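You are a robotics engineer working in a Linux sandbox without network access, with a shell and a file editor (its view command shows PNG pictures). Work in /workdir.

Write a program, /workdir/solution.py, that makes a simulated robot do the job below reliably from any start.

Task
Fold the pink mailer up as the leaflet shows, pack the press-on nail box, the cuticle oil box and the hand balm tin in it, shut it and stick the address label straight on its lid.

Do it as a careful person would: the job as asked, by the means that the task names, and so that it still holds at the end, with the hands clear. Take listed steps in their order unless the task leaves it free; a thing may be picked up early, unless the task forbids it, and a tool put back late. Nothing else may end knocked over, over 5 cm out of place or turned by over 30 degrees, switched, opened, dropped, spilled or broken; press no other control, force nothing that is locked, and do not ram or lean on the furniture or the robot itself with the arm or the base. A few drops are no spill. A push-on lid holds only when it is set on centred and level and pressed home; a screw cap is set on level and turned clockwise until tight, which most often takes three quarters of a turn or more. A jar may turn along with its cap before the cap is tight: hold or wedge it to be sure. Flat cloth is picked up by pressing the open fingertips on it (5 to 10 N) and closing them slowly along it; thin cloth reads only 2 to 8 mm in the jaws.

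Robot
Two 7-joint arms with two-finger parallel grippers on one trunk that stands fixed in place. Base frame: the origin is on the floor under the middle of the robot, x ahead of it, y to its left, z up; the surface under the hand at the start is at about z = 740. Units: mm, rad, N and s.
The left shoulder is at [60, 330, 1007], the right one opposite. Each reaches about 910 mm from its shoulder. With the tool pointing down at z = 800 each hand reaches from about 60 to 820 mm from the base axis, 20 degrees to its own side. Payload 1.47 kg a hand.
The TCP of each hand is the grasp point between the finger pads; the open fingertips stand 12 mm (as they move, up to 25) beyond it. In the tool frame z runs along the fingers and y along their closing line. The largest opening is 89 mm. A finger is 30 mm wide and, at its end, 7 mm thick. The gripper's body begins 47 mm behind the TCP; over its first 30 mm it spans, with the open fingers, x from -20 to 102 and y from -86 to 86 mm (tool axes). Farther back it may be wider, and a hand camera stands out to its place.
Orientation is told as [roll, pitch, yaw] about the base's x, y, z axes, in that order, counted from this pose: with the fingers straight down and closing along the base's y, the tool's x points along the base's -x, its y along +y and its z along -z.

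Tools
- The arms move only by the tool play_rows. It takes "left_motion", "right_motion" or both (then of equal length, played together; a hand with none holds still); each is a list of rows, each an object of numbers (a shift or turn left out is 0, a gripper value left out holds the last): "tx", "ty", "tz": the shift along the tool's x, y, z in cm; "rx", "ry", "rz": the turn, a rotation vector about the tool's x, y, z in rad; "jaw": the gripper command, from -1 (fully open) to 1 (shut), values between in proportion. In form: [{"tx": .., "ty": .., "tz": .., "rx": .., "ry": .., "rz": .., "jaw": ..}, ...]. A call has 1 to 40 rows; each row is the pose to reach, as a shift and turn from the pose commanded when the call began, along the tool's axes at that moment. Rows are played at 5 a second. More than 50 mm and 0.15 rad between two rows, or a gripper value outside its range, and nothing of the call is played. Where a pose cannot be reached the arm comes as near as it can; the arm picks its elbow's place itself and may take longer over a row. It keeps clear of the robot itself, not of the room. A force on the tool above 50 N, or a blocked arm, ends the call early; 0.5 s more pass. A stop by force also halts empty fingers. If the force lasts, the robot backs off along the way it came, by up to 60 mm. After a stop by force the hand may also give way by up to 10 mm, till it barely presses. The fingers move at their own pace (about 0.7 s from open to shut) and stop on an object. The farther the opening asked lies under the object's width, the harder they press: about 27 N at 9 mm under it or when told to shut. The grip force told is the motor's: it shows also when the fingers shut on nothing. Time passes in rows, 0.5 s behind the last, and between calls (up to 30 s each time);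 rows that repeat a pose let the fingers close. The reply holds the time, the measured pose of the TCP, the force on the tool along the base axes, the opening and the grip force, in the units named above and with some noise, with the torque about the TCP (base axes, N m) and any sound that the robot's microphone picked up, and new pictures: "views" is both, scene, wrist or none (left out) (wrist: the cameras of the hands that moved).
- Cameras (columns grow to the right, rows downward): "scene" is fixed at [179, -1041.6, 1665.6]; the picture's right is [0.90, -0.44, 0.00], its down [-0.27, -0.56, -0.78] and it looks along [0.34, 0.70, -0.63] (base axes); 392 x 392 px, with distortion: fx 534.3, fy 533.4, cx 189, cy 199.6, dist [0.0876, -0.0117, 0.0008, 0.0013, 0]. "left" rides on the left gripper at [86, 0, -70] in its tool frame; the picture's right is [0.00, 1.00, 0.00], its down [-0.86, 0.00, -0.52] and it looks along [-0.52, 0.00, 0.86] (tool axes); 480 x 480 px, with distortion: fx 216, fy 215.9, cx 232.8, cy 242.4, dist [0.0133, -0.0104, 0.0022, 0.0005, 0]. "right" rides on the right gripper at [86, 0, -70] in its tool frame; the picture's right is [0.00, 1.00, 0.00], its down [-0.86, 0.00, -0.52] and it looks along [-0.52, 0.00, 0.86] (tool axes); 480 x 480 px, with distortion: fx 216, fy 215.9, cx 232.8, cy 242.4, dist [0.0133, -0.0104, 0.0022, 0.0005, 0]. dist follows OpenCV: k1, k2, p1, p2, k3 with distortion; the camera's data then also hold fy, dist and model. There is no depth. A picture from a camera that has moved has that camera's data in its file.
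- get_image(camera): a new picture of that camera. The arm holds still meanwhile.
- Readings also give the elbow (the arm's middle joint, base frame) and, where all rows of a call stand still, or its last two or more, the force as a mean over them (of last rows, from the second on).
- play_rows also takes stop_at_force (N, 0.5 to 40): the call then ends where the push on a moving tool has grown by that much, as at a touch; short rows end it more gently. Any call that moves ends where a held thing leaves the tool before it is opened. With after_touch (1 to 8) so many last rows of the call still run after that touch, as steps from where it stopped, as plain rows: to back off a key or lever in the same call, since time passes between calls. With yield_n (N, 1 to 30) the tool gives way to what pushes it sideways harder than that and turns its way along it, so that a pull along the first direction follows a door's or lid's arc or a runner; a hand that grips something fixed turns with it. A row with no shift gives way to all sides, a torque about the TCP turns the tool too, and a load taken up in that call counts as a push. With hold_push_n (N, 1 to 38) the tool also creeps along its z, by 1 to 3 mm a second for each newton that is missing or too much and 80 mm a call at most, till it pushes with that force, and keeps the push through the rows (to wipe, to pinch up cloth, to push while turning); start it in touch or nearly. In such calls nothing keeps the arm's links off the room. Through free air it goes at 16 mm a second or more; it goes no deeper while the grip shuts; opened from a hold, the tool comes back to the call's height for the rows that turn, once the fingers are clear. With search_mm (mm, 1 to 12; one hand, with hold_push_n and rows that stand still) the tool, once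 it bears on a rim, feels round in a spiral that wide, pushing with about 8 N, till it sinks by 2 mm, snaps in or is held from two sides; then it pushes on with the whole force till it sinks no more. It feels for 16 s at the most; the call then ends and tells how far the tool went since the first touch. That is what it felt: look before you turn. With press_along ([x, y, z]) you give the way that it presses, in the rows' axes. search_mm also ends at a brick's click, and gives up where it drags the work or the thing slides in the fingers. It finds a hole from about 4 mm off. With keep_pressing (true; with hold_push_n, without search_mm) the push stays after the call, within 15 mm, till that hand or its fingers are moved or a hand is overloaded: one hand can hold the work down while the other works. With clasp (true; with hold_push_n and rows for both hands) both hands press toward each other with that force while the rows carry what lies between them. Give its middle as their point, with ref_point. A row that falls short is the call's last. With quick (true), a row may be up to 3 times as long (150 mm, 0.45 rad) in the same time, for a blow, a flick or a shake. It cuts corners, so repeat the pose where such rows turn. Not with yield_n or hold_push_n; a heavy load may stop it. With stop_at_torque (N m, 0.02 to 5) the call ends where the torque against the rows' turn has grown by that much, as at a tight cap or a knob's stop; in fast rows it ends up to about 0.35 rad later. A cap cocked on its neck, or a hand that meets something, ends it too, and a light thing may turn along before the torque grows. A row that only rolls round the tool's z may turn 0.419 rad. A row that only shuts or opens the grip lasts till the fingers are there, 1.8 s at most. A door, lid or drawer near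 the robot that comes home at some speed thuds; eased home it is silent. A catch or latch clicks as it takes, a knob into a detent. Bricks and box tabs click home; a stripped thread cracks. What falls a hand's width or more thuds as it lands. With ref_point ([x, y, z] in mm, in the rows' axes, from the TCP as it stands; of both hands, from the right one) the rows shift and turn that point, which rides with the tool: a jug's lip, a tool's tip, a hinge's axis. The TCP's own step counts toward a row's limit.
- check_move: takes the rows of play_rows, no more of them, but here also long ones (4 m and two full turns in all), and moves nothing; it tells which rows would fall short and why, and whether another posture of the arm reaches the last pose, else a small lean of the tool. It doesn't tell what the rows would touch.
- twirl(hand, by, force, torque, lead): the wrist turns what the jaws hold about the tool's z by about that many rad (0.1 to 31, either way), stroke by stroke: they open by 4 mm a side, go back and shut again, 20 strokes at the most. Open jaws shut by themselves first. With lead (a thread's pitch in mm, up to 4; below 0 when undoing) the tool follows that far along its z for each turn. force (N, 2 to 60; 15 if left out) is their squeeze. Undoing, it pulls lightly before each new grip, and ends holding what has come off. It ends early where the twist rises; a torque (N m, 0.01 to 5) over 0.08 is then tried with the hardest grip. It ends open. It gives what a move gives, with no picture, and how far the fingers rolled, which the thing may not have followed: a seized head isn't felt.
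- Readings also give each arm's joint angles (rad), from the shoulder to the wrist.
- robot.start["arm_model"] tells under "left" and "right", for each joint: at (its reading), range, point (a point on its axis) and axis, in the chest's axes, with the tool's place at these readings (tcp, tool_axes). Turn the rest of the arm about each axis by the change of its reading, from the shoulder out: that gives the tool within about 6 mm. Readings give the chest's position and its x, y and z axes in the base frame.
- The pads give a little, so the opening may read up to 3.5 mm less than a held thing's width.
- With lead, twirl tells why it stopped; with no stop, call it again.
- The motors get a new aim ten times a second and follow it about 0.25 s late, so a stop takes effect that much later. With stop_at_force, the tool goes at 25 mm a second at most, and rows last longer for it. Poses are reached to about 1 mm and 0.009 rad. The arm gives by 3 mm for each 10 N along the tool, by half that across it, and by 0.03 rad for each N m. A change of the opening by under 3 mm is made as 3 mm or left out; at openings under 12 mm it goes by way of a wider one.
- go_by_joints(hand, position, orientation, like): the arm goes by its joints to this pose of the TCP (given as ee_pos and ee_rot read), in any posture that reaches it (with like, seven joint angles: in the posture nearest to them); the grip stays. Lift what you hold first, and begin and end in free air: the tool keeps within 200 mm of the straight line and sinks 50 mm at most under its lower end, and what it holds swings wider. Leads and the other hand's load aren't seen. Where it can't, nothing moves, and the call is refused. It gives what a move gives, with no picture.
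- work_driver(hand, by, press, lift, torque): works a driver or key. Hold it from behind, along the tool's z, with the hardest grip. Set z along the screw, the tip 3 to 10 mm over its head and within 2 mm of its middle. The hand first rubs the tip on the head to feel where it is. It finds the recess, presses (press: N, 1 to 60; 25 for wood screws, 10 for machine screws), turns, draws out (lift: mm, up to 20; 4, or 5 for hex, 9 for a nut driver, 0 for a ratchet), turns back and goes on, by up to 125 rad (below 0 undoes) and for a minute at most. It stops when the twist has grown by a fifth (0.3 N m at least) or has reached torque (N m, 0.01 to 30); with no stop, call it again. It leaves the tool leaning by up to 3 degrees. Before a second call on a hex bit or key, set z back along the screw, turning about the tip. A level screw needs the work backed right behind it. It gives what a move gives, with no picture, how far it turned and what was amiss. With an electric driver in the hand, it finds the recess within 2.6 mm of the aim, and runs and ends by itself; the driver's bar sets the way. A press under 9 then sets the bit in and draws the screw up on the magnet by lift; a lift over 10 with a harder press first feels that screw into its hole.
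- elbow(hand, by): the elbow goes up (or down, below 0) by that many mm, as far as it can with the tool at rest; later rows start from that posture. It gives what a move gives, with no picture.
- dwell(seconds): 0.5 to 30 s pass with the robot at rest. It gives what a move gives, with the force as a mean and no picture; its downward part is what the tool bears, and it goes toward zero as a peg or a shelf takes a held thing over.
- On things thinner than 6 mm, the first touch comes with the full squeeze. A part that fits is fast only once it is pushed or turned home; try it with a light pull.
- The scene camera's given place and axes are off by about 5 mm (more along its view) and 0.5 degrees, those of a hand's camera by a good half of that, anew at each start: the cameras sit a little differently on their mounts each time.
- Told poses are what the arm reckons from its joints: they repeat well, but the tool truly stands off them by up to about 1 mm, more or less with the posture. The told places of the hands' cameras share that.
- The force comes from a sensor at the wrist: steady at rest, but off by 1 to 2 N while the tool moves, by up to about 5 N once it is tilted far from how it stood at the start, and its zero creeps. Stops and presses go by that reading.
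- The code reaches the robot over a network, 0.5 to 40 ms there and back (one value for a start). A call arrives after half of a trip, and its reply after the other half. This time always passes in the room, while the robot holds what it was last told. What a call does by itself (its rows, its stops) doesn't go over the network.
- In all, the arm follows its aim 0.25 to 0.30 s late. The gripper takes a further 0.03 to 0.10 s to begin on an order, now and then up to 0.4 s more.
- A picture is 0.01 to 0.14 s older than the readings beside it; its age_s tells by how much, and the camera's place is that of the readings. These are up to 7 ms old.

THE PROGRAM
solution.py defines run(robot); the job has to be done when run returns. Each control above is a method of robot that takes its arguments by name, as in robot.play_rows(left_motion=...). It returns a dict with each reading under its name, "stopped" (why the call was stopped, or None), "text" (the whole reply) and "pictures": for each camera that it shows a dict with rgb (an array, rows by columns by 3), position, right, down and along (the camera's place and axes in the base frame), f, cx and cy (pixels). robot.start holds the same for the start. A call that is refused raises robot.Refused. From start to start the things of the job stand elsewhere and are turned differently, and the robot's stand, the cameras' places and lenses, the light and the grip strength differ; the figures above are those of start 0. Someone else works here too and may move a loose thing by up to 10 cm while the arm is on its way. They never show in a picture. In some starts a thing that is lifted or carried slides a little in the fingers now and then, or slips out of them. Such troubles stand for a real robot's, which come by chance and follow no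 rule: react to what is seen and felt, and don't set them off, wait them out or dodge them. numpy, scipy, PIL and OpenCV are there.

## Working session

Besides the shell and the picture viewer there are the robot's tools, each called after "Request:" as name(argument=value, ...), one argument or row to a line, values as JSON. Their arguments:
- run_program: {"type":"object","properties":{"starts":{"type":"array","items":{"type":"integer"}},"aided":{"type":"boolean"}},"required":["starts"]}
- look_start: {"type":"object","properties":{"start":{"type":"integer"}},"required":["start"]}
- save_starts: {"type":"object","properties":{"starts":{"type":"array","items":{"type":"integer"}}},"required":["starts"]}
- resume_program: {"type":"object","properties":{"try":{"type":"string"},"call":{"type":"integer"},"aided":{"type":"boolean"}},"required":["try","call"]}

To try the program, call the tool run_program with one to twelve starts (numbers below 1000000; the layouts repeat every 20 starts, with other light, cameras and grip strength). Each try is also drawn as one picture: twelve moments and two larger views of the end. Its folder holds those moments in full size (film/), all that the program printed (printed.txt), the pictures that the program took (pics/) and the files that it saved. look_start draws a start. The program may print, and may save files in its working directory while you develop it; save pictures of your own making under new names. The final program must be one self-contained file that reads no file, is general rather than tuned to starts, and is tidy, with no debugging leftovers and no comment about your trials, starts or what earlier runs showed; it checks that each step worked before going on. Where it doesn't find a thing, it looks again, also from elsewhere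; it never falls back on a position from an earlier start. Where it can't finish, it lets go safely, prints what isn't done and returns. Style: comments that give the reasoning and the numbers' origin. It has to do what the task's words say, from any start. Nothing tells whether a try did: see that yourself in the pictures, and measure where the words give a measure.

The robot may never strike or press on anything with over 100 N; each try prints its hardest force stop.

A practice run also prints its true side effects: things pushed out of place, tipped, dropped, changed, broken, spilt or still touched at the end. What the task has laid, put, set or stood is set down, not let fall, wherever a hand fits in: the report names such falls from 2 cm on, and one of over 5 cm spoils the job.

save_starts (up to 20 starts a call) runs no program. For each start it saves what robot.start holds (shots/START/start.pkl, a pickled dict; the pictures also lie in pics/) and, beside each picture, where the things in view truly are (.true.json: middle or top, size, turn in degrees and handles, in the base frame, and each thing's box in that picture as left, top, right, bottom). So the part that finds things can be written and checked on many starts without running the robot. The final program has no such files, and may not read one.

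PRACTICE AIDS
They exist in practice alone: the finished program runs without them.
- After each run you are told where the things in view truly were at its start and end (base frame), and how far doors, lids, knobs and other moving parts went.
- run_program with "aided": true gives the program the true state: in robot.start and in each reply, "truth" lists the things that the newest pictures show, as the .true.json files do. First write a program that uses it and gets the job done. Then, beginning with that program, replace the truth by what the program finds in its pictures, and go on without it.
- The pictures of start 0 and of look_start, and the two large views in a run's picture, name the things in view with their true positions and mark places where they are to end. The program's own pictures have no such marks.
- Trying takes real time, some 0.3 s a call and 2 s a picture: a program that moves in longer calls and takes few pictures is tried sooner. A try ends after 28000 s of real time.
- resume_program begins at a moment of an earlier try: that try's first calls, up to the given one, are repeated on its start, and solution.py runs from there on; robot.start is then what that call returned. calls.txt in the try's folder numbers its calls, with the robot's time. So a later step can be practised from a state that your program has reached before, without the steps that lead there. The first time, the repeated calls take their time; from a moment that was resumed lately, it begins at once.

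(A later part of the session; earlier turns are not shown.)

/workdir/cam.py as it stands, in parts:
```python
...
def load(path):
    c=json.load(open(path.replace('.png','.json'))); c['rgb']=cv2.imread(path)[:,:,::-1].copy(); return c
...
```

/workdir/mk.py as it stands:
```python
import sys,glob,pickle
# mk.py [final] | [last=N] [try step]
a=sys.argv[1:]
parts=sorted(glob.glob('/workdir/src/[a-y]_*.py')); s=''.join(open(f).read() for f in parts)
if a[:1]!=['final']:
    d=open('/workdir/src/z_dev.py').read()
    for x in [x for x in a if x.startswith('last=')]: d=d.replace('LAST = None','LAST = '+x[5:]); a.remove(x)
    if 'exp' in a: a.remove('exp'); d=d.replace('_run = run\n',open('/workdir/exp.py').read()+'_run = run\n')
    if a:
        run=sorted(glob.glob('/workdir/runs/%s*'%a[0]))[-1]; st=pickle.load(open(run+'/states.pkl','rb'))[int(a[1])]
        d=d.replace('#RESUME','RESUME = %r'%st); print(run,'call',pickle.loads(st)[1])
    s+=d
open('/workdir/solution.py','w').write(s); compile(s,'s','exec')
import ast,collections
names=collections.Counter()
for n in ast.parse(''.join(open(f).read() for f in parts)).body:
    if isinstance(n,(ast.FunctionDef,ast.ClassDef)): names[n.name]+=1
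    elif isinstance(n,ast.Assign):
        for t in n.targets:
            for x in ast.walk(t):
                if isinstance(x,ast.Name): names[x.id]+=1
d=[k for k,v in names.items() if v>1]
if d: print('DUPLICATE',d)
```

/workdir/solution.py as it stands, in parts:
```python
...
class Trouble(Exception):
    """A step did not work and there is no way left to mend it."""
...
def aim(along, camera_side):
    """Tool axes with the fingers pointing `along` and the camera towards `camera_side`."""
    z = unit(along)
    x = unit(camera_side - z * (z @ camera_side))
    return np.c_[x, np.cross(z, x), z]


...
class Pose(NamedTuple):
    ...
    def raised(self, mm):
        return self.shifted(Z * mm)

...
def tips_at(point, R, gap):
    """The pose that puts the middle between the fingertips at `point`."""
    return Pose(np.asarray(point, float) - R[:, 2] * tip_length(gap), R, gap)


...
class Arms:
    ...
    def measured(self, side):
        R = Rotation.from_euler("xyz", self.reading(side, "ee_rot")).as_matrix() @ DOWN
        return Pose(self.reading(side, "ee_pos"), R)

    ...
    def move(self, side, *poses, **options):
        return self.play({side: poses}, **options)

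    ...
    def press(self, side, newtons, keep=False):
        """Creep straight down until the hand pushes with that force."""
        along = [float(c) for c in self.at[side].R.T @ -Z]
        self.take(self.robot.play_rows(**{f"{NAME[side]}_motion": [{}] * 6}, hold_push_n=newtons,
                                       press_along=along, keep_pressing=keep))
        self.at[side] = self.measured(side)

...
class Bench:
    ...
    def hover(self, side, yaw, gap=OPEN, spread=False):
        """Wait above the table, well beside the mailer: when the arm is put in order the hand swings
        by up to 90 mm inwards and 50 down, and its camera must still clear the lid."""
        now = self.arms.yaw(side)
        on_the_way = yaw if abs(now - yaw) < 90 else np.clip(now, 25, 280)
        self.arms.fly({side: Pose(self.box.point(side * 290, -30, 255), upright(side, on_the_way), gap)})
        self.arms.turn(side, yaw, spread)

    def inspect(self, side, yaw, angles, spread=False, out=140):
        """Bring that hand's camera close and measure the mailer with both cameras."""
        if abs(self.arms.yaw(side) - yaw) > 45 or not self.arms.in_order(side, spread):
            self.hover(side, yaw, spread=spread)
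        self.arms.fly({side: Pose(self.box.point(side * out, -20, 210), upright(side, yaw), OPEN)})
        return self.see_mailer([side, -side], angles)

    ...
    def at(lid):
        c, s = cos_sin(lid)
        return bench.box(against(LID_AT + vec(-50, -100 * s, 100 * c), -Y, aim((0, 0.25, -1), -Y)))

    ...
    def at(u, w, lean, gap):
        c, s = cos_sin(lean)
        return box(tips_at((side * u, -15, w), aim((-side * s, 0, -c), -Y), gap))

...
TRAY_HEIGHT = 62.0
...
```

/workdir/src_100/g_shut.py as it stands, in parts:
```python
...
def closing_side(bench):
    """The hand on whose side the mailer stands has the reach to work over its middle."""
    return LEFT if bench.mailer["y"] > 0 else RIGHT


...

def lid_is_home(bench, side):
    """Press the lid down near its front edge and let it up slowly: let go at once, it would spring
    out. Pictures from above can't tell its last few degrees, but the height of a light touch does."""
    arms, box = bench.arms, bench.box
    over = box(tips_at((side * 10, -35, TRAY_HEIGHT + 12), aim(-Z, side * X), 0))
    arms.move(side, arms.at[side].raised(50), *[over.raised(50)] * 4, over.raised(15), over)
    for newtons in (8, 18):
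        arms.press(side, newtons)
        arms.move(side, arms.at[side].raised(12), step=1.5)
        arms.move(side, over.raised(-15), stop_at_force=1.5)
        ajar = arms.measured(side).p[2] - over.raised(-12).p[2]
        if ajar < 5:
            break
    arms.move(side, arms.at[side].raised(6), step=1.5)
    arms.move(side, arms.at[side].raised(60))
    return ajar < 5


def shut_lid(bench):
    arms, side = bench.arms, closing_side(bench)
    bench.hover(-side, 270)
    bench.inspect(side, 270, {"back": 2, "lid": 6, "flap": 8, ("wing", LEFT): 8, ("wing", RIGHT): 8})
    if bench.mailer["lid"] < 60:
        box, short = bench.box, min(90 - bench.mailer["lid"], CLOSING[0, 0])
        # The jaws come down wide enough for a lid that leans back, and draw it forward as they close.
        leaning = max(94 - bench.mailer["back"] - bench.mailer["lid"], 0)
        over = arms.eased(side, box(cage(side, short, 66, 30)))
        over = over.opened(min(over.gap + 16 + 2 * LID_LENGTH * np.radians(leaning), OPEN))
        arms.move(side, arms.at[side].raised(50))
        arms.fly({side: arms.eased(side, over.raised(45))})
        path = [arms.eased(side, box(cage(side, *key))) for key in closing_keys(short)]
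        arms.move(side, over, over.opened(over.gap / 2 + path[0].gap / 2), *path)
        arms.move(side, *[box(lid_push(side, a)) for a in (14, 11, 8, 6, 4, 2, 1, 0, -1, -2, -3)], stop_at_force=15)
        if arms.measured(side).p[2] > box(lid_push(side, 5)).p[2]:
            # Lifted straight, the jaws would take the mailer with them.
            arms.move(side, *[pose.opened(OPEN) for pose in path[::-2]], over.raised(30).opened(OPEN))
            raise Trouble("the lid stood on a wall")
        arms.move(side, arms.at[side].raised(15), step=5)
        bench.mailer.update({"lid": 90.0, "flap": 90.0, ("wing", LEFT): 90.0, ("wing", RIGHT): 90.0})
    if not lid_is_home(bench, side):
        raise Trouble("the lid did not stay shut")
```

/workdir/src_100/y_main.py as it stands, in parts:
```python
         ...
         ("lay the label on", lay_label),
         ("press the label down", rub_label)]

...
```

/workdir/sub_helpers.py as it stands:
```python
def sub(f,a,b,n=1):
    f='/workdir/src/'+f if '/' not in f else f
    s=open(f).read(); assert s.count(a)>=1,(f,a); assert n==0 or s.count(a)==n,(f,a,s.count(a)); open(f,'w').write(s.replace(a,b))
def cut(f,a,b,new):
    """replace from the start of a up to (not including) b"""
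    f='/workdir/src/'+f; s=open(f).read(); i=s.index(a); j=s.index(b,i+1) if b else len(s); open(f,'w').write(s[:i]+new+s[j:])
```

```bash
cd /workdir; python3 - <<'E'
exec(open('/workdir/sub_helpers.py').read())
cut('g_shut.py','def lid_is_home','def shut_lid','''def press_home(bench, side, within):
    """Press the lid down near its front edge and let it up slowly: let go at once, it would spring
    out. Pictures from above can't tell its last few degrees, but the height of a light touch does:
    a shut lid lies 3 mm under the walls' tops, and it may stand over them by `within` at the most."""
    arms, box = bench.arms, bench.box
    over = box(tips_at((side * 10, -35, TRAY_HEIGHT + 12), aim(-Z, side * X), 0))
    arms.move(side, arms.at[side].raised(50), *[over.raised(50)] * 4, over.raised(15), over)
    for newtons in (8, 18):
        arms.press(side, newtons)
        arms.move(side, arms.at[side].raised(12), step=1.5)
        arms.move(side, over.raised(-15), stop_at_force=1.5)
        home = arms.measured(side).p[2] - over.raised(-12).p[2] < within
        if home:
            break
    arms.move(side, arms.at[side].raised(6), step=1.5)
    arms.move(side, arms.at[side].raised(60))
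    if not home:
        raise Trouble("the lid did not stay shut")


''')
cut('g_shut.py','    if not lid_is_home(bench, side):',None,'''    press_home(bench, side, within=5)


def seat_lid(bench):
    """The last thing to touch the lid must leave it slowly; under the quick dabs on the label it
    can come up again by a few degrees."""
    side = closing_side(bench)
    bench.hover(-side, 270)
    bench.inspect(side, 270, {})
    press_home(bench, side, within=2)
''')
sub('y_main.py','''         ("press the label down", rub_label)]''','''         ("press the label down", rub_label),
         ("press the lid home", seat_lid)]''')
E
python3 mk.py final; wc -l solution.py
```

```text
1765 solution.py
```

Request:
run_program(
  starts=[190,191,192,193,194,195,196,197,198,199],
)

```text
start 190: the program ran to its end; ended at 610 s after 313 calls; force stops 0; side effects: none; picture: runs/106_start190/film.png
truly, at the start (base frame, mm): pink mailer middle [592.0, -117.0, 741.0], turned -112.0 degrees; press-on nail box middle [588.0, 176.0, 748.0], turned -103.0 degrees; pink mailer inside top [596.0, -118.0, 743.0], turned -112.0 degrees; cuticle oil box middle [664.0, 184.0, 750.0], turned -82.0 degrees; hand balm tin middle [737.0, 145.0, 749.0], turned -86.0 degrees; address label middle [656.0, -427.0, 815.0], turned -103.0 degrees; pink mailer right inner wall middle [520.0, -296.0, 741.0], turned to 0.0 degrees (shut 90.0, open 0.0); pink mailer right wall top middle [532.0, -266.0, 741.0], turned to 0.0 degrees (shut 90.0, open 0.0); pink mailer right outer wall middle [544.0, -236.0, 741.0], turned to -0.0 degrees (shut 90.0, open 0.0); pink mailer right back ear middle [627.0, -262.0, 741.0], turned to 0.0 degrees (shut 90.0, open 0.0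); label feeder middle [706.0, -438.0, 777.0], turned -103.0 degrees; pink mailer right front ear middle [466.0, -196.0, 741.0], turned to -0.0 degrees (shut 90.0, open 0.0); pink mailer right lid wing middle [715.0, -284.0, 741.0], turned to 0.0 degrees (shut 90.0, open 0.0); pink mailer back wall middle [674.0, -150.0, 741.0], turned to -0.0 degrees (shut 90.0, open 0.0); pink mailer lid middle [755.0, -183.0, 741.0], turned to -0.0 degrees (shut 90.0, open 0.0); pink mailer front wall middle [510.0, -84.0, 741.0], turned to 0.0 degrees (shut 90.0, open 0.0)
truly, at the end (base frame, mm): address label middle [497.0, -176.0, 800.0], turned -89.0 degrees; pink mailer right wall top middle [495.0, -250.0, 801.0], turned to 89.0 degrees (shut 90.0, open 0.0); pink mailer left wall top middle [492.0, -60.0, 801.0], turned to 84.5 degrees (shut 90.0, open 0.0); pink mailer right outer wall middle [495.0, -254.0, 771.0], turned to 89.5 degrees (shut 90.0, open 0.0); pink mailer left outer wall middle [492.0, -57.0, 771.0], turned to 89.6 degrees (shut 90.0, open 0.0); pink mailer right inner wall middle [495.0, -247.0, 772.0], turned to 90.3 degrees (shut 90.0, open 0.0); pink mailer left inner wall middle [492.0, -64.0, 772.0], turned to 94.7 degrees (shut 90.0, open 0.0); pink mailer left lid wing middle [493.0, -69.0, 776.0], turned to 93.2 degrees (shut 90.0, open 0.0); pink mailer right lid wing middle [496.0, -237.0, 777.0], turned to 103.2 degrees (shut 90.0, open 0.0); label feeder middle [706.0, -438.0, 777.0], turned -103.0 degrees; pink mailer lid middle [495.0, -155.0, 798.0], turned to 91.5 degrees (shut 90.0, open 0.0); pink mailer front wall middle [435.0, -156.0, 771.0], turned to 89.4 degrees (shut 90.0, open 0.0); pink mailer back wall middle [552.0, -154.0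, 771.0], turned to 90.8 degrees (shut 90.0, open 0.0)
truly, parts that move: pink mailer right inner wall turns from 90 (shut) to 0 (open) degrees: 0 at the start, 0 to 100.5 on the way, 90.3 at the end; pink mailer right wall top turns from 90 (shut) to 0 (open) degrees: 0 at the start, 0 to 99.3 on the way, 89 at the end; pink mailer right outer wall turns from 90 (shut) to 0 (open) degrees: -0 at the start, -0 to 90.4 on the way, 89.5 at the end; pink mailer right back ear turns from 90 (shut) to 0 (open) degrees: 0 at the start, -0.2 to 91.8 on the way, 89.5 at the end; pink mailer right front ear turns from 90 (shut) to 0 (open) degrees: -0 at the start, -0 to 91.9 on the way, 89.5 at the end; pink mailer right lid wing turns from 90 (shut) to 0 (open) degrees: 0 at the start, -0.8 to 172 on the way, 103.2 at the end; pink mailer back wall turns from 90 (shut) to 0 (open) degrees: -0 at the start, -0 to 137.9 on the way, 90.8 at the end; pink mailer lid turns from 90 (shut) to 0 (open) degrees: -0 at the start, -11.6 to 91.5 on the way, 91.5 at the end

start 191: the program ran to its end; ended at 596 s after 313 calls; force stops 0; side effects: none; picture: runs/106_start191/film.png
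truly, at the start (base frame, mm): pink mailer middle [566.0, -60.0, 741.0], turned -103.0 degrees; press-on nail box middle [506.0, 219.0, 748.0], turned -41.0 degrees; pink mailer inside top [570.0, -61.0, 743.0], turned -103.0 degrees; cuticle oil box middle [595.0, 239.0, 750.0], turned -92.0 degrees; hand balm tin middle [702.0, 168.0, 749.0], turned -77.0 degrees; address label middle [538.0, -395.0, 815.0], turned -90.0 degrees; pink mailer left front ear middle [508.0, 78.0, 741.0], turned to -0.0 degrees (shut 90.0, open 0.0); pink mailer left inner wall middle [609.0, 129.0, 741.0], turned to 0.0 degrees (shut 90.0, open 0.0); pink mailer left wall top middle [602.0, 97.0, 741.0], turned to 0.0 degrees (shut 90.0, open 0.0); pink mailer left outer wall middle [594.0, 65.0, 741.0], turned to -0.0 degrees (shut 90.0, open 0.0); pink mailer front wall middle [480.0, -40.0, 741.0], turned to 0.0 degrees (shut 90.0, open 0.0); pink mailer right front ear middle [454.0, -158.0, 741.0], turned to -0.0 degrees (shut 90.0, open 0.0); pink mailer right wall top middle [530.0, -216.0, 741.0], turned to 0.0 degrees (shut 90.0, open 0.0); pink mailer right outer wall middle [537.0, -184.0, 741.0], turned to -0.0 degrees (shut 90.0, open 0.0); pink mailer right inner wall middle [523.0, -248.0, 741.0], turned to 0.0 degrees (shut 90.0, open 0.0); pink mailer left back ear middle [678.0, 39.0, 741.0], turned to 0.0 degrees (shut 90.0, open 0.0)
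truly, at the end (base frame, mm): address label middle [450.0, -131.0, 800.0], turned -90.0 degrees; pink mailer left wall top middle [448.0, -16.0, 801.0], turned to 86.0 degrees (shut 90.0, open 0.0); pink mailer right wall top middle [447.0, -206.0, 801.0], turned to 87.4 degrees (shut 90.0, open 0.0); label feeder middle [589.0, -395.0, 777.0], turned -90.0 degrees; pink mailer left outer wall middle [449.0, -12.0, 771.0], turned to 89.5 degrees (shut 90.0, open 0.0); pink mailer right outer wall middle [447.0, -209.0, 771.0], turned to 89.5 degrees (shut 90.0, open 0.0); pink mailer left inner wall middle [448.0, -19.0, 772.0], turned to 93.3 degrees (shut 90.0, open 0.0); pink mailer right inner wall middle [447.0, -202.0, 772.0], turned to 91.9 degrees (shut 90.0, open 0.0); pink mailer lid middle [448.0, -111.0, 798.0], turned to 91.5 degrees (shut 90.0, open 0.0); pink mailer front wall middle [388.0, -110.0, 771.0], turned to 89.4 degrees (shut 90.0, open 0.0); pink mailer back wall middle [506.0, -111.0, 771.0], turned to 90.8 degrees (shut 90.0, open 0.0)
truly, parts that move: pink mailer left front ear turns from 90 (shut) to 0 (open) degrees: -0 at the start, -0 to 90.1 on the way, 89.5 at the end; pink mailer left inner wall turns from 90 (shut) to 0 (open) degrees: 0 at the start, 0 to 100.3 on the way, 93.3 at the end; pink mailer left wall top turns from 90 (shut) to 0 (open) degrees: 0 at the start, 0 to 98.1 on the way, 86 at the end; pink mailer left outer wall turns from 90 (shut) to 0 (open) degrees: -0 at the start, -2.1 to 90.4 on the way, 89.5 at the end; pink mailer front wall turns from 90 (shut) to 0 (open) degrees: 0 at the start, -23.7 to 92.3 on the way, 89.4 at the end; pink mailer right front ear turns from 90 (shut) to 0 (open) degrees: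 -0 at the start, -0 to 91.1 on the way, 89.5 at the end; pink mailer right wall top turns from 90 (shut) to 0 (open) degrees: 0 at the start, 0 to 99 on the way, 87.4 at the end; pink mailer right outer wall turns from 90 (shut) to 0 (open) degrees: -0 at the start, -0 to 90.5 on the way, 89.5 at the end

start 192: the program ran to its end; ended at 592 s after 316 calls; force stops 0; side effects: none; picture: runs/106_start192/film.png
truly, at the start (base frame, mm): pink mailer middle [487.0, -73.0, 741.0], turned -73.0 degrees; press-on nail box middle [515.0, 199.0, 748.0], turned -177.0 degrees; pink mailer inside top [490.0, -72.0, 743.0], turned -73.0 degrees; cuticle oil box middle [571.0, 279.0, 750.0], turned -37.0 degrees; hand balm tin middle [663.0, 185.0, 749.0], turned -95.0 degrees; address label middle [524.0, -391.0, 815.0], turned -86.0 degrees; pink mailer left inner wall middle [429.0, 111.0, 741.0], turned to 0.0 degrees (shut 90.0, open 0.0); pink mailer front wall middle [402.0, -100.0, 741.0], turned to 0.0 degrees (shut 90.0, open 0.0); pink mailer left wall top middle [438.0, 80.0, 741.0], turned to 0.0 degrees (shut 90.0, open 0.0); pink mailer right front ear middle [440.0, -215.0, 741.0], turned to -0.0 degrees (shut 90.0, open 0.0); pink mailer left outer wall middle [448.0, 49.0, 741.0], turned to -0.0 degrees (shut 90.0, open 0.0); pink mailer left front ear middle [367.0, 16.0, 741.0], turned to -0.0 degrees (shut 90.0, open 0.0); pink mailer left back ear middle [534.0, 68.0, 741.0], turned to 0.0 degrees (shut 90.0, open 0.0); pink mailer right outer wall middle [525.0, -196.0, 741.0], turned to -0.0 degrees (shut 90.0, open 0.0); pink mailer right wall top middle [535.0, -227.0, 741.0], turned to 0.0 degrees (shut 90.0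, open 0.0); pink mailer right inner wall middle [544.0, -258.0, 741.0], turned to 0.0 degrees (shut 90.0, open 0.0)
truly, at the end (base frame, mm): address label middle [452.0, -139.0, 800.0], turned -90.0 degrees; label feeder middle [575.0, -388.0, 777.0], turned -86.0 degrees; pink mailer left wall top middle [453.0, -22.0, 801.0], turned to 84.6 degrees (shut 90.0, open 0.0); pink mailer right wall top middle [453.0, -213.0, 801.0], turned to 87.4 degrees (shut 90.0, open 0.0); pink mailer left outer wall middle [453.0, -19.0, 771.0], turned to 89.6 degrees (shut 90.0, open 0.0); pink mailer right outer wall middle [453.0, -216.0, 771.0], turned to 89.5 degrees (shut 90.0, open 0.0); pink mailer left inner wall middle [453.0, -26.0, 772.0], turned to 94.7 degrees (shut 90.0, open 0.0); pink mailer left lid wing middle [453.0, -31.0, 776.0], turned to 91.7 degrees (shut 90.0, open 0.0); pink mailer right inner wall middle [453.0, -209.0, 772.0], turned to 91.9 degrees (shut 90.0, open 0.0); pink mailer lid middle [453.0, -117.0, 798.0], turned to 91.5 degrees (shut 90.0, open 0.0); pink mailer front wall middle [393.0, -118.0, 771.0], turned to 89.4 degrees (shut 90.0, open 0.0); pink mailer back wall middle [511.0, -117.0, 771.0], turned to 90.8 degrees (shut 90.0, open 0.0)
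truly, parts that move: pink mailer left inner wall turns from 90 (shut) to 0 (open) degrees: 0 at the start, 0 to 100.2 on the way, 94.7 at the end; pink mailer front wall turns from 90 (shut) to 0 (open) degrees: 0 at the start, -22.6 to 92 on the way, 89.4 at the end; pink mailer left wall top turns from 90 (shut) to 0 (open) degrees: 0 at the start, 0 to 98.3 on the way, 84.6 at the end; pink mailer right front ear turns from 90 (shut) to 0 (open) degrees: -0 at the start, -0 to 90.9 on the way, 89.5 at the end; pink mailer left outer wall turns from 90 (shut) to 0 (open) degrees: -0 at the start, -1.7 to 90.5 on the way, 89.6 at the end; pink mailer left front ear turns from 90 (shut) to 0 (open) degrees: -0 at the start, -0 to 90.1 on the way, 89.5 at the end; pink mailer left back ear turns from 90 (shut) to 0 (open) degrees: 0 at the start, -0.3 to 90.1 on the way, 89.5 at the end; pink mailer right outer wall turns from 90 (shut) to 0 (open) degrees: -0 at the start, -0 to 90.4 on the way, 89.5 at the end

start 193: the program ran to its end; ended at 587 s after 314 calls; force stops 0; side effects: none; picture: runs/106_start193/film.png
truly, at the start (base frame, mm): pink mailer middle [567.0, 63.0, 741.0], turned -85.0 degrees; press-on nail box middle [496.0, 374.0, 748.0], turned 151.0 degrees; pink mailer inside top [571.0, 63.0, 743.0], turned -85.0 degrees; cuticle oil box middle [612.0, 409.0, 750.0], turned -74.0 degrees; hand balm tin middle [716.0, 350.0, 749.0], turned -83.0 degrees; address label middle [544.0, -252.0, 815.0], turned -71.0 degrees; pink mailer left inner wall middle [550.0, 255.0, 741.0], turned to 0.0 degrees (shut 90.0, open 0.0); pink mailer right front ear middle [491.0, -66.0, 741.0], turned to -0.0 degrees (shut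 90.0, open 0.0); pink mailer left wall top middle [552.0, 223.0, 741.0], turned to 0.0 degrees (shut 90.0, open 0.0); pink mailer front wall middle [479.0, 55.0, 741.0], turned to 0.0 degrees (shut 90.0, open 0.0); pink mailer left outer wall middle [555.0, 190.0, 741.0], turned to -0.0 degrees (shut 90.0, open 0.0); pink mailer left front ear middle [469.0, 176.0, 741.0], turned to -0.0 degrees (shut 90.0, open 0.0); pink mailer right outer wall middle [578.0, -65.0, 741.0], turned to -0.0 degrees (shut 90.0, open 0.0); pink mailer right wall top middle [581.0, -97.0, 741.0], turned to 0.0 degrees (shut 90.0, open 0.0); pink mailer right inner wall middle [584.0, -130.0, 741.0], turned to 0.0 degrees (shut 90.0, open 0.0); label feeder middle [592.0, -236.0, 777.0], turned -71.0 degrees
truly, at the end (base frame, mm): address label middle [454.0, 2.0, 801.0], turned -91.0 degrees; pink mailer right wall top middle [453.0, -73.0, 801.0], turned to 87.5 degrees (shut 90.0, open 0.0); pink mailer left wall top middle [453.0, 117.0, 801.0], turned to 88.7 degrees (shut 90.0, open 0.0); label feeder middle [592.0, -236.0, 777.0], turned -71.0 degrees; pink mailer right outer wall middle [453.0, -77.0, 771.0], turned to 89.5 degrees (shut 90.0, open 0.0); pink mailer left outer wall middle [453.0, 120.0, 771.0], turned to 89.5 degrees (shut 90.0, open 0.0); pink mailer right inner wall middle [453.0, -70.0, 772.0], turned to 91.8 degrees (shut 90.0, open 0.0); pink mailer left lid wing middle [454.0, 108.0, 776.0], turned to 91.0 degrees (shut 90.0, open 0.0); pink mailer left inner wall middle [453.0, 113.0, 772.0], turned to 90.6 degrees (shut 90.0, open 0.0); pink mailer lid middle [454.0, 22.0, 798.0], turned to 91.4 degrees (shut 90.0, open 0.0); pink mailer front wall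 middle [394.0, 22.0, 771.0], turned to 89.3 degrees (shut 90.0, open 0.0); pink mailer tuck flap middle [397.0, 22.0, 770.0], turned to 88.1 degrees (shut 90.0, open 0.0); pink mailer back wall middle [511.0, 22.0, 771.0], turned to 90.8 degrees (shut 90.0, open 0.0)
truly, parts that move: pink mailer left inner wall turns from 90 (shut) to 0 (open) degrees: 0 at the start, 0 to 100.2 on the way, 90.6 at the end; pink mailer right front ear turns from 90 (shut) to 0 (open) degrees: -0 at the start, -0 to 93.2 on the way, 89.5 at the end; pink mailer left wall top turns from 90 (shut) to 0 (open) degrees: 0 at the start, 0 to 99 on the way, 88.7 at the end; pink mailer front wall turns from 90 (shut) to 0 (open) degrees: 0 at the start, -23 to 92.3 on the way, 89.3 at the end; pink mailer left outer wall turns from 90 (shut) to 0 (open) degrees: -0 at the start, -1.9 to 90.4 on the way, 89.5 at the end; pink mailer left front ear turns from 90 (shut) to 0 (open) degrees: -0 at the start, -0 to 90.1 on the way, 89.5 at the end; pink mailer right outer wall turns from 90 (shut) to 0 (open) degrees: -0 at the start, -0 to 90.5 on the way, 89.5 at the end; pink mailer right wall top turns from 90 (shut) to 0 (open) degrees: 0 at the start, 0 to 99 on the way, 87.5 at the end

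start 194: the program ran to its end; ended at 601 s after 314 calls; force stops 0; side effects: none; picture: runs/106_start194/film.png
truly, at the start (base frame, mm): pink mailer middle [558.0, 16.0, 741.0], turned -91.0 degrees; press-on nail box middle [493.0, 326.0, 748.0], turned 27.0 degrees; pink mailer inside top [562.0, 16.0, 743.0], turned -91.0 degrees; cuticle oil box middle [615.0, 331.0, 750.0], turned 22.0 degrees; hand balm tin middle [695.0, 258.0, 749.0], turned -82.0 degrees; address label middle [601.0, -344.0, 815.0], turned -95.0 degrees; pink mailer left inner wall middle [561.0, 209.0, 741.0], turned to 0.0 degrees (shut 90.0, open 0.0); pink mailer left front ear middle [472.0, 138.0, 741.0], turned to -0.0 degrees (shut 90.0, open 0.0); pink mailer left wall top middle [560.0, 177.0, 741.0], turned to 0.0 degrees (shut 90.0, open 0.0); pink mailer left outer wall middle [560.0, 144.0, 741.0], turned to -0.0 degrees (shut 90.0, open 0.0); pink mailer right front ear middle [469.0, -104.0, 741.0], turned to -0.0 degrees (shut 90.0, open 0.0); pink mailer left back ear middle [647.0, 136.0, 741.0], turned to 0.0 degrees (shut 90.0, open 0.0); pink mailer right wall top middle [555.0, -145.0, 741.0], turned to 0.0 degrees (shut 90.0, open 0.0); pink mailer right outer wall middle [556.0, -112.0, 741.0], turned to -0.0 degrees (shut 90.0, open 0.0); pink mailer right inner wall middle [555.0, -177.0, 741.0], turned to 0.0 degrees (shut 90.0, open 0.0); pink mailer front wall middle [470.0, 17.0, 741.0], turned to 0.0 degrees (shut 90.0, open 0.0)
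truly, at the end (base frame, mm): address label middle [457.0, -78.0, 801.0], turned -90.0 degrees; pink mailer right wall top middle [454.0, -152.0, 801.0], turned to 88.0 degrees (shut 90.0, open 0.0); pink mailer left wall top middle [455.0, 38.0, 801.0], turned to 86.6 degrees (shut 90.0, open 0.0); pink mailer right outer wall middle [454.0, -155.0, 771.0], turned to 89.5 degrees (shut 90.0, open 0.0); pink mailer left outer wall middle [455.0, 42.0, 771.0], turned to 89.5 degrees (shut 90.0, open 0.0); pink mailer right lid wing middle [454.0, -139.0, 778.0], turned to 103.2 degrees (shut 90.0, open 0.0); pink mailer left lid wing middle [455.0, 29.0, 778.0], turned to 91.9 degrees (shut 90.0, open 0.0); pink mailer left inner wall middle [455.0, 35.0, 772.0], turned to 92.7 degrees (shut 90.0, open 0.0); label feeder middle [652.0, -348.0, 777.0], turned -95.0 degrees; pink mailer lid middle [455.0, -57.0, 799.0], turned to 90.3 degrees (shut 90.0, open 0.0); pink mailer front wall middle [395.0, -56.0, 771.0], turned to 89.4 degrees (shut 90.0, open 0.0); pink mailer back wall middle [513.0, -57.0, 771.0], turned to 90.8 degrees (shut 90.0, open 0.0)
truly, parts that move: pink mailer left inner wall turns from 90 (shut) to 0 (open) degrees: 0 at the start, 0 to 100.9 on the way, 92.7 at the end; pink mailer left front ear turns from 90 (shut) to 0 (open) degrees: -0 at the start, -0 to 90.1 on the way, 89.5 at the end; pink mailer left wall top turns from 90 (shut) to 0 (open) degrees: 0 at the start, 0 to 98 on the way, 86.6 at the end; pink mailer left outer wall turns from 90 (shut) to 0 (open) degrees: -0 at the start, -1.8 to 90.5 on the way, 89.5 at the end; pink mailer right front ear turns from 90 (shut) to 0 (open) degrees: -0 at the start, -0 to 93.1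 on the way, 89.5 at the end; pink mailer left back ear turns from 90 (shut) to 0 (open) degrees: 0 at the start, 0 to 90.1 on the way, 89.5 at the end; pink mailer right wall top turns from 90 (shut) to 0 (open) degrees: 0 at the start, 0 to 98.9 on the way, 88 at the end; pink mailer right outer wall turns from 90 (shut) to 0 (open) degrees: -0 at the start, -0 to 90.4 on the way, 89.5 at the end

start 195: the program ran to its end; ended at 593 s after 316 calls; force stops 0; side effects: none; picture: runs/106_start195/film.png
truly, at the start (base frame, mm): pink mailer middle [562.0, -9.0, 741.0], turned -59.0 degrees; press-on nail box middle [519.0, 304.0, 748.0], turned 7.0 degrees; pink mailer inside top [565.0, -7.0, 743.0], turned -59.0 degrees; cuticle oil box middle [632.0, 285.0, 750.0], turned -88.0 degrees; hand balm tin middle [695.0, 259.0, 749.0], turned -85.0 degrees; address label middle [556.0, -308.0, 815.0], turned -80.0 degrees; pink mailer front wall middle [486.0, -54.0, 741.0], turned to 0.0 degrees (shut 90.0, open 0.0); pink mailer right front ear middle [550.0, -157.0, 741.0], turned to -0.0 degrees (shut 90.0, open 0.0); pink mailer left inner wall middle [462.0, 157.0, 741.0], turned to 0.0 degrees (shut 90.0, open 0.0); pink mailer left front ear middle [424.0, 50.0, 741.0], turned to -0.0 degrees (shut 90.0, open 0.0); pink mailer right outer wall middle [628.0, -118.0, 741.0], turned to -0.0 degrees (shut 90.0, open 0.0); pink mailer left wall top middle [479.0, 129.0, 741.0], turned to 0.0 degrees (shut 90.0, open 0.0); label feeder middle [606.0, -299.0, 777.0], turned -80.0 degrees; pink mailer right wall top middle [645.0, -146.0, 741.0], turned to 0.0 degrees (shut 90.0, open 0.0); pink mailer right inner wall middle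 [662.0, -174.0, 741.0], turned to 0.0 degrees (shut 90.0, open 0.0); pink mailer left outer wall middle [496.0, 101.0, 741.0], turned to -0.0 degrees (shut 90.0, open 0.0)
truly, at the end (base frame, mm): address label middle [448.0, -64.0, 800.0], turned -91.0 degrees; pink mailer right wall top middle [448.0, -138.0, 801.0], turned to 86.6 degrees (shut 90.0, open 0.0); pink mailer left wall top middle [447.0, 53.0, 801.0], turned to 84.4 degrees (shut 90.0, open 0.0); label feeder middle [606.0, -299.0, 777.0], turned -80.0 degrees; pink mailer right outer wall middle [448.0, -141.0, 771.0], turned to 89.5 degrees (shut 90.0, open 0.0); pink mailer left outer wall middle [447.0, 56.0, 771.0], turned to 89.6 degrees (shut 90.0, open 0.0); pink mailer right inner wall middle [448.0, -134.0, 772.0], turned to 92.7 degrees (shut 90.0, open 0.0); pink mailer left inner wall middle [447.0, 49.0, 772.0], turned to 94.9 degrees (shut 90.0, open 0.0); pink mailer right lid wing middle [449.0, -125.0, 777.0], turned to 103.2 degrees (shut 90.0, open 0.0); pink mailer lid middle [448.0, -43.0, 798.0], turned to 91.5 degrees (shut 90.0, open 0.0); pink mailer front wall middle [388.0, -43.0, 771.0], turned to 89.4 degrees (shut 90.0, open 0.0); pink mailer back wall middle [506.0, -42.0, 771.0], turned to 90.8 degrees (shut 90.0, open 0.0)
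truly, parts that move: pink mailer front wall turns from 90 (shut) to 0 (open) degrees: 0 at the start, -26.5 to 92.3 on the way, 89.4 at the end; pink mailer right front ear turns from 90 (shut) to 0 (open) degrees: -0 at the start, -0 to 93.1 on the way, 89.5 at the end; pink mailer left inner wall turns from 90 (shut) to 0 (open) degrees: 0 at the start, 0 to 106.6 on the way, 94.9 at the end; pink mailer left front ear turns from 90 (shut) to 0 (open) degrees: -0 at the start, -0 to 90.1 on the way, 89.5 at the end; pink mailer right outer wall turns from 90 (shut) to 0 (open) degrees: -0 at the start, -0 to 90.4 on the way, 89.5 at the end; pink mailer left wall top turns from 90 (shut) to 0 (open) degrees: 0 at the start, 0 to 98.1 on the way, 84.4 at the end; pink mailer right wall top turns from 90 (shut) to 0 (open) degrees: 0 at the start, 0 to 99.3 on the way, 86.6 at the end; pink mailer right inner wall turns from 90 (shut) to 0 (open) degrees: 0 at the start, 0 to 100.7 on the way, 92.7 at the end

start 196: the program ran to its end; ended at 589 s after 312 calls; force stops 0; side effects: none; picture: runs/106_start196/film.png
truly, at the start (base frame, mm): pink mailer middle [496.0, 41.0, 741.0], turned -95.0 degrees; press-on nail box middle [462.0, 344.0, 748.0], turned 173.0 degrees; pink mailer inside top [500.0, 40.0, 743.0], turned -95.0 degrees; cuticle oil box middle [575.0, 414.0, 750.0], turned -143.0 degrees; hand balm tin middle [626.0, 315.0, 749.0], turned -91.0 degrees; address label middle [517.0, -253.0, 815.0], turned -77.0 degrees; pink mailer right outer wall middle [483.0, -87.0, 741.0], turned to -0.0 degrees (shut 90.0, open 0.0); pink mailer right wall top middle [480.0, -119.0, 741.0], turned to 0.0 degrees (shut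 90.0, open 0.0); pink mailer right front ear middle [397.0, -71.0, 741.0], turned to -0.0 degrees (shut 90.0, open 0.0); pink mailer right inner wall middle [477.0, -151.0, 741.0], turned to 0.0 degrees (shut 90.0, open 0.0); pink mailer right back ear middle [571.0, -88.0, 741.0], turned to 0.0 degrees (shut 90.0, open 0.0); label feeder middle [567.0, -242.0, 777.0], turned -77.0 degrees; pink mailer front wall middle [408.0, 49.0, 741.0], turned to 0.0 degrees (shut 90.0, open 0.0); pink mailer left inner wall middle [514.0, 233.0, 741.0], turned to 0.0 degrees (shut 90.0, open 0.0); pink mailer back wall middle [584.0, 32.0, 741.0], turned to -0.0 degrees (shut 90.0, open 0.0); pink mailer right lid wing middle [661.0, -84.0, 741.0], turned to 0.0 degrees (shut 90.0, open 0.0)
truly, at the end (base frame, mm): address label middle [427.0, -6.0, 800.0], turned -91.0 degrees; pink mailer left wall top middle [427.0, 110.0, 801.0], turned to 86.2 degrees (shut 90.0, open 0.0); pink mailer right wall top middle [425.0, -80.0, 801.0], turned to 87.6 degrees (shut 90.0, open 0.0); label feeder middle [567.0, -242.0, 777.0], turned -77.0 degrees; pink mailer left outer wall middle [427.0, 113.0, 771.0], turned to 89.5 degrees (shut 90.0, open 0.0); pink mailer right outer wall middle [425.0, -84.0, 771.0], turned to 89.5 degrees (shut 90.0, open 0.0); pink mailer left inner wall middle [427.0, 106.0, 772.0], turned to 93.1 degrees (shut 90.0, open 0.0); pink mailer left lid wing middle [427.0, 101.0, 776.0], turned to 91.9 degrees (shut 90.0, open 0.0); pink mailer right inner wall middle [425.0, -77.0, 772.0], turned to 91.7 degrees (shut 90.0, open 0.0); pink mailer lid middle [426.0, 15.0, 798.0], turned to 91.4 degrees (shut 90.0, open 0.0); pink mailer front wall middle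 [366.0, 15.0, 771.0], turned to 89.4 degrees (shut 90.0, open 0.0); pink mailer tuck flap middle [370.0, 15.0, 770.0], turned to 88.1 degrees (shut 90.0, open 0.0); pink mailer back wall middle [484.0, 14.0, 771.0], turned to 90.8 degrees (shut 90.0, open 0.0)
truly, parts that move: pink mailer right outer wall turns from 90 (shut) to 0 (open) degrees: -0 at the start, -0 to 90.4 on the way, 89.5 at the end; pink mailer right wall top turns from 90 (shut) to 0 (open) degrees: 0 at the start, 0 to 99.1 on the way, 87.6 at the end; pink mailer right front ear turns from 90 (shut) to 0 (open) degrees: -0 at the start, -0 to 91.3 on the way, 89.5 at the end; pink mailer right inner wall turns from 90 (shut) to 0 (open) degrees: 0 at the start, 0 to 99.2 on the way, 91.7 at the end; pink mailer right back ear turns from 90 (shut) to 0 (open) degrees: 0 at the start, -0.1 to 91.2 on the way, 89.5 at the end; pink mailer front wall turns from 90 (shut) to 0 (open) degrees: 0 at the start, -24.3 to 92.3 on the way, 89.4 at the end; pink mailer left inner wall turns from 90 (shut) to 0 (open) degrees: 0 at the start, 0 to 100.2 on the way, 93.1 at the end; pink mailer back wall turns from 90 (shut) to 0 (open) degrees: -0 at the start, -0 to 115.2 on the way, 90.8 at the end

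start 197: the program ran to its end; ended at 604 s after 311 calls; force stops 0; side effects: none; picture: runs/106_start197/film.png
truly, at the start (base frame, mm): pink mailer middle [560.0, 21.0, 741.0], turned -110.0 degrees; press-on nail box middle [499.0, 339.0, 748.0], turned 12.0 degrees; pink mailer inside top [563.0, 20.0, 743.0], turned -110.0 degrees; cuticle oil box middle [620.0, 318.0, 750.0], turned -110.0 degrees; hand balm tin middle [706.0, 291.0, 749.0], turned -79.0 degrees; address label middle [602.0, -306.0, 815.0], turned -78.0 degrees; pink mailer right front ear middle [437.0, -63.0, 741.0], turned to -0.0 degrees (shut 90.0, open 0.0); pink mailer right wall top middle [505.0, -130.0, 741.0], turned to 0.0 degrees (shut 90.0, open 0.0); pink mailer right inner wall middle [494.0, -161.0, 741.0], turned to 0.0 degrees (shut 90.0, open 0.0); pink mailer right outer wall middle [516.0, -100.0, 741.0], turned to -0.0 degrees (shut 90.0, open 0.0); pink mailer right back ear middle [601.0, -123.0, 741.0], turned to 0.0 degrees (shut 90.0, open 0.0); pink mailer front wall middle [477.0, 51.0, 741.0], turned to 0.0 degrees (shut 90.0, open 0.0); pink mailer back wall middle [643.0, -9.0, 741.0], turned to -0.0 degrees (shut 90.0, open 0.0); label feeder middle [651.0, -295.0, 777.0], turned -78.0 degrees; pink mailer right lid wing middle [689.0, -141.0, 741.0], turned to 0.0 degrees (shut 90.0, open 0.0); pink mailer left front ear middle [519.0, 164.0, 741.0], turned to -0.0 degrees (shut 90.0, open 0.0)
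truly, at the end (base frame, mm): address label middle [461.0, -84.0, 800.0], turned -92.0 degrees; pink mailer left wall top middle [458.0, 33.0, 801.0], turned to 85.9 degrees (shut 90.0, open 0.0); pink mailer right wall top middle [458.0, -158.0, 801.0], turned to 88.3 degrees (shut 90.0, open 0.0); pink mailer left outer wall middle [458.0, 36.0, 771.0], turned to 89.5 degrees (shut 90.0, open 0.0); pink mailer right outer wall middle [458.0, -161.0, 771.0], turned to 89.5 degrees (shut 90.0, open 0.0); pink mailer left inner wall middle [458.0, 29.0, 772.0], turned to 93.4 degrees (shut 90.0, open 0.0); pink mailer right inner wall middle [458.0, -154.0, 772.0], turned to 91.0 degrees (shut 90.0, open 0.0); pink mailer right lid wing middle [458.0, -144.0, 777.0], turned to 103.2 degrees (shut 90.0, open 0.0); label feeder middle [651.0, -295.0, 777.0], turned -78.0 degrees; pink mailer lid middle [459.0, -62.0, 798.0], turned to 91.5 degrees (shut 90.0, open 0.0); pink mailer front wall middle [399.0, -62.0, 771.0], turned to 89.4 degrees (shut 90.0, open 0.0); pink mailer back wall middle [517.0, -63.0, 771.0], turned to 90.8 degrees (shut 90.0, open 0.0)
truly, parts that move: pink mailer right front ear turns from 90 (shut) to 0 (open) degrees: -0 at the start, -0 to 91.3 on the way, 89.5 at the end; pink mailer right wall top turns from 90 (shut) to 0 (open) degrees: 0 at the start, 0 to 99 on the way, 88.3 at the end; pink mailer right inner wall turns from 90 (shut) to 0 (open) degrees: 0 at the start, 0 to 100.7 on the way, 91 at the end; pink mailer right outer wall turns from 90 (shut) to 0 (open) degrees: -0 at the start, -0 to 90.4 on the way, 89.5 at the end; pink mailer right back ear turns from 90 (shut) to 0 (open) degrees: 0 at the start, -0.1 to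 91.1 on the way, 89.5 at the end; pink mailer front wall turns from 90 (shut) to 0 (open) degrees: 0 at the start, -23.6 to 92.2 on the way, 89.4 at the end; pink mailer back wall turns from 90 (shut) to 0 (open) degrees: -0 at the start, -0 to 137.8 on the way, 90.8 at the end; pink mailer right lid wing turns from 90 (shut) to 0 (open) degrees: 0 at the start, -1.5 to 172 on the way, 103.2 at the end

start 198: the program ran to its end; ended at 584 s after 313 calls; force stops 0; side effects: none; picture: runs/106_start198/film.png
truly, at the start (base frame, mm): pink mailer middle [488.0, 1.0, 741.0], turned -76.0 degrees; press-on nail box middle [475.0, 316.0, 748.0], turned -123.0 degrees; pink mailer inside top [492.0, 2.0, 743.0], turned -76.0 degrees; cuticle oil box middle [562.0, 261.0, 750.0], turned -83.0 degrees; hand balm tin middle [631.0, 247.0, 749.0], turned -81.0 degrees; address label middle [484.0, -355.0, 815.0], turned -74.0 degrees; pink mailer right front ear middle [434.0, -138.0, 741.0], turned to -0.0 degrees (shut 90.0, open 0.0); pink mailer right wall top middle [528.0, -155.0, 741.0], turned to 0.0 degrees (shut 90.0, open 0.0); pink mailer right outer wall middle [520.0, -123.0, 741.0], turned to -0.0 degrees (shut 90.0, open 0.0); pink mailer right inner wall middle [536.0, -186.0, 741.0], turned to 0.0 degrees (shut 90.0, open 0.0); pink mailer front wall middle [403.0, -21.0, 741.0], turned to 0.0 degrees (shut 90.0, open 0.0); label feeder middle [533.0, -341.0, 777.0], turned -74.0 degrees; pink mailer left inner wall middle [440.0, 188.0, 741.0], turned to 0.0 degrees (shut 90.0, open 0.0); pink mailer left wall top middle [448.0, 157.0, 741.0], turned to 0.0 degrees (shut 90.0, open 0.0); pink mailer right back ear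 middle [603.0, -94.0, 741.0], turned to 0.0 degrees (shut 90.0, open 0.0); pink mailer left outer wall middle [456.0, 125.0, 741.0], turned to -0.0 degrees (shut 90.0, open 0.0)
truly, at the end (base frame, mm): address label middle [405.0, -78.0, 800.0], turned -90.0 degrees; label feeder middle [533.0, -341.0, 777.0], turned -74.0 degrees; pink mailer left wall top middle [403.0, 37.0, 801.0], turned to 85.6 degrees (shut 90.0, open 0.0); pink mailer right wall top middle [402.0, -154.0, 801.0], turned to 89.1 degrees (shut 90.0, open 0.0); pink mailer left outer wall middle [403.0, 40.0, 771.0], turned to 89.5 degrees (shut 90.0, open 0.0); pink mailer right outer wall middle [402.0, -157.0, 771.0], turned to 89.5 degrees (shut 90.0, open 0.0); pink mailer left inner wall middle [403.0, 33.0, 772.0], turned to 93.7 degrees (shut 90.0, open 0.0); pink mailer left lid wing middle [403.0, 28.0, 776.0], turned to 91.7 degrees (shut 90.0, open 0.0); pink mailer right inner wall middle [402.0, -150.0, 772.0], turned to 90.2 degrees (shut 90.0, open 0.0); pink mailer lid middle [403.0, -59.0, 798.0], turned to 91.5 degrees (shut 90.0, open 0.0); pink mailer front wall middle [343.0, -58.0, 771.0], turned to 89.4 degrees (shut 90.0, open 0.0); pink mailer back wall middle [461.0, -59.0, 771.0], turned to 90.8 degrees (shut 90.0, open 0.0)
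truly, parts that move: pink mailer right front ear turns from 90 (shut) to 0 (open) degrees: -0 at the start, -0 to 92.1 on the way, 89.5 at the end; pink mailer right wall top turns from 90 (shut) to 0 (open) degrees: 0 at the start, 0 to 99.4 on the way, 89.1 at the end; pink mailer right outer wall turns from 90 (shut) to 0 (open) degrees: -0 at the start, -0 to 90.4 on the way, 89.5 at the end; pink mailer right inner wall turns from 90 (shut) to 0 (open) degrees: 0 at the start, 0 to 100.4 on the way, 90.2 at the end; pink mailer front wall turns from 90 (shut) to 0 (open) degrees: 0 at the start, -24.5 to 92.3 on the way, 89.4 at the end; pink mailer left inner wall turns from 90 (shut) to 0 (open) degrees: 0 at the start, 0 to 99.5 on the way, 93.7 at the end; pink mailer left wall top turns from 90 (shut) to 0 (open) degrees: 0 at the start, 0 to 98.1 on the way, 85.6 at the end; pink mailer right back ear turns from 90 (shut) to 0 (open) degrees: 0 at the start, 0 to 92 on the way, 89.5 at the end

start 199: the program ran to its end; ended at 615 s after 324 calls; force stops 0; side effects: none; picture: runs/106_start199/film.png
truly, at the start (base frame, mm): pink mailer middle [507.0, -167.0, 741.0], turned -57.0 degrees; press-on nail box middle [451.0, 178.0, 748.0], turned 115.0 degrees; pink mailer inside top [510.0, -165.0, 743.0], turned -57.0 degrees; cuticle oil box middle [555.0, 234.0, 750.0], turned 9.0 degrees; hand balm tin middle [639.0, 122.0, 749.0], turned -96.0 degrees; address label middle [482.0, -438.0, 815.0], turned -100.0 degrees; pink mailer right front ear middle [500.0, -317.0, 741.0], turned to -0.0 degrees (shut 90.0, open 0.0); pink mailer front wall middle [433.0, -216.0, 741.0], turned to 0.0 degrees (shut 90.0,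 open 0.0); label feeder middle [533.0, -446.0, 777.0], turned -100.0 degrees; pink mailer right outer wall middle [577.0, -275.0, 741.0], turned to -0.0 degrees (shut 90.0, open 0.0); pink mailer right wall top middle [595.0, -302.0, 741.0], turned to 0.0 degrees (shut 90.0, open 0.0); pink mailer right inner wall middle [612.0, -329.0, 741.0], turned to 0.0 degrees (shut 90.0, open 0.0); pink mailer right back ear middle [646.0, -221.0, 741.0], turned to 0.0 degrees (shut 90.0, open 0.0); pink mailer left front ear middle [367.0, -114.0, 741.0], turned to -0.0 degrees (shut 90.0, open 0.0); pink mailer back wall middle [581.0, -119.0, 741.0], turned to -0.0 degrees (shut 90.0, open 0.0); pink mailer left inner wall middle [401.0, -6.0, 741.0], turned to 0.0 degrees (shut 90.0, open 0.0)
truly, at the end (base frame, mm): address label middle [412.0, -179.0, 800.0], turned -92.0 degrees; label feeder middle [533.0, -446.0, 777.0], turned -100.0 degrees; pink mailer left wall top middle [412.0, -62.0, 801.0], turned to 86.3 degrees (shut 90.0, open 0.0); pink mailer right wall top middle [407.0, -253.0, 801.0], turned to 86.1 degrees (shut 90.0, open 0.0); pink mailer left outer wall middle [413.0, -59.0, 771.0], turned to 89.5 degrees (shut 90.0, open 0.0); pink mailer right outer wall middle [407.0, -256.0, 771.0], turned to 89.5 degrees (shut 90.0, open 0.0); pink mailer left inner wall middle [412.0, -66.0, 772.0], turned to 93.0 degrees (shut 90.0, open 0.0); pink mailer left lid wing middle [413.0, -71.0, 776.0], turned to 91.7 degrees (shut 90.0, open 0.0); pink mailer right inner wall middle [407.0, -249.0, 772.0], turned to 93.1 degrees (shut 90.0, open 0.0); pink mailer lid middle [411.0, -157.0, 798.0], turned to 91.5 degrees (shut 90.0, open 0.0); pink mailer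 front wall middle [351.0, -156.0, 771.0], turned to 89.4 degrees (shut 90.0, open 0.0); pink mailer back wall middle [468.0, -159.0, 771.0], turned to 90.8 degrees (shut 90.0, open 0.0)
truly, parts that move: pink mailer right front ear turns from 90 (shut) to 0 (open) degrees: -0 at the start, -0 to 91 on the way, 89.5 at the end; pink mailer front wall turns from 90 (shut) to 0 (open) degrees: 0 at the start, -23.9 to 92.2 on the way, 89.4 at the end; pink mailer right outer wall turns from 90 (shut) to 0 (open) degrees: -0 at the start, -0 to 90.4 on the way, 89.5 at the end; pink mailer right wall top turns from 90 (shut) to 0 (open) degrees: 0 at the start, 0 to 99 on the way, 86.1 at the end; pink mailer right inner wall turns from 90 (shut) to 0 (open) degrees: 0 at the start, 0 to 100.8 on the way, 93.1 at the end; pink mailer right back ear turns from 90 (shut) to 0 (open) degrees: 0 at the start, -0.2 to 90.8 on the way, 89.5 at the end; pink mailer left front ear turns from 90 (shut) to 0 (open) degrees: -0 at the start, -0 to 90.1 on the way, 89.5 at the end; pink mailer back wall turns from 90 (shut) to 0 (open) degrees: -0 at the start, -0 to 137.8 on the way, 90.8 at the end
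```

```bash
cd /workdir; rm -rf src_106; cp -r src src_106; cp solution.py sol_106.py; cat runs/106_*/printed.txt | wc -c; cat > ends.py <<'E'
import sys,glob,cv2,numpy as np,os,json
# for each try: a picture of the packed tray before the lid's folds, and the last picture of the label
tiles=[]
for run in sorted(glob.glob('/workdir/runs/%s_*'%sys.argv[1])):
    fs=sorted(glob.glob(run+'/pics/*.png'))
    def crop(f,S=250,half=95):
        im=cv2.imread(f); hsv=cv2.cvtColor(im,cv2.COLOR_BGR2HSV)
        m=(((hsv[...,0]>160)|(hsv[...,0]<3))&(hsv[...,1]>50)&(hsv[...,2]>90)).astype(np.uint8)
        m=cv2.morphologyEx(m,cv2.MORPH_CLOSE,np.ones((9,9)))
        n,l,st,c=cv2.connectedComponentsWithStats(m); i=1+st[1:,4].argmax(); x,y=c[i]
        t=cv2.resize(cv2.getRectSubPix(im,(2*half,2*half),(float(x),float(y))),(S,S),interpolation=cv2.INTER_CUBIC)
        cv2.putText(t,run[-3:]+' '+os.path.basename(f)[:-4],(3,14),0,0.5,(0,255,255),1); return t
    # from the end: seat 2, rub 1, lay 6, shut 2, crease 2, last pack view
    near=lambda pair: min(pair,key=lambda f: json.load(open(f[:-4]+'.json'))['position'][2])
    tiles.append(np.vstack([crop(near(fs[-13:-11])),crop(near(fs[-2:]),half=70)]))
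while len(tiles)%5: tiles.append(tiles[0]*0)
cv2.imwrite('/workdir/v/a.png',np.vstack([np.hstack(tiles[i:i+5]) for i in range(0,len(tiles),5)]))
E
python3 ends.py 106
```

```text
0
```

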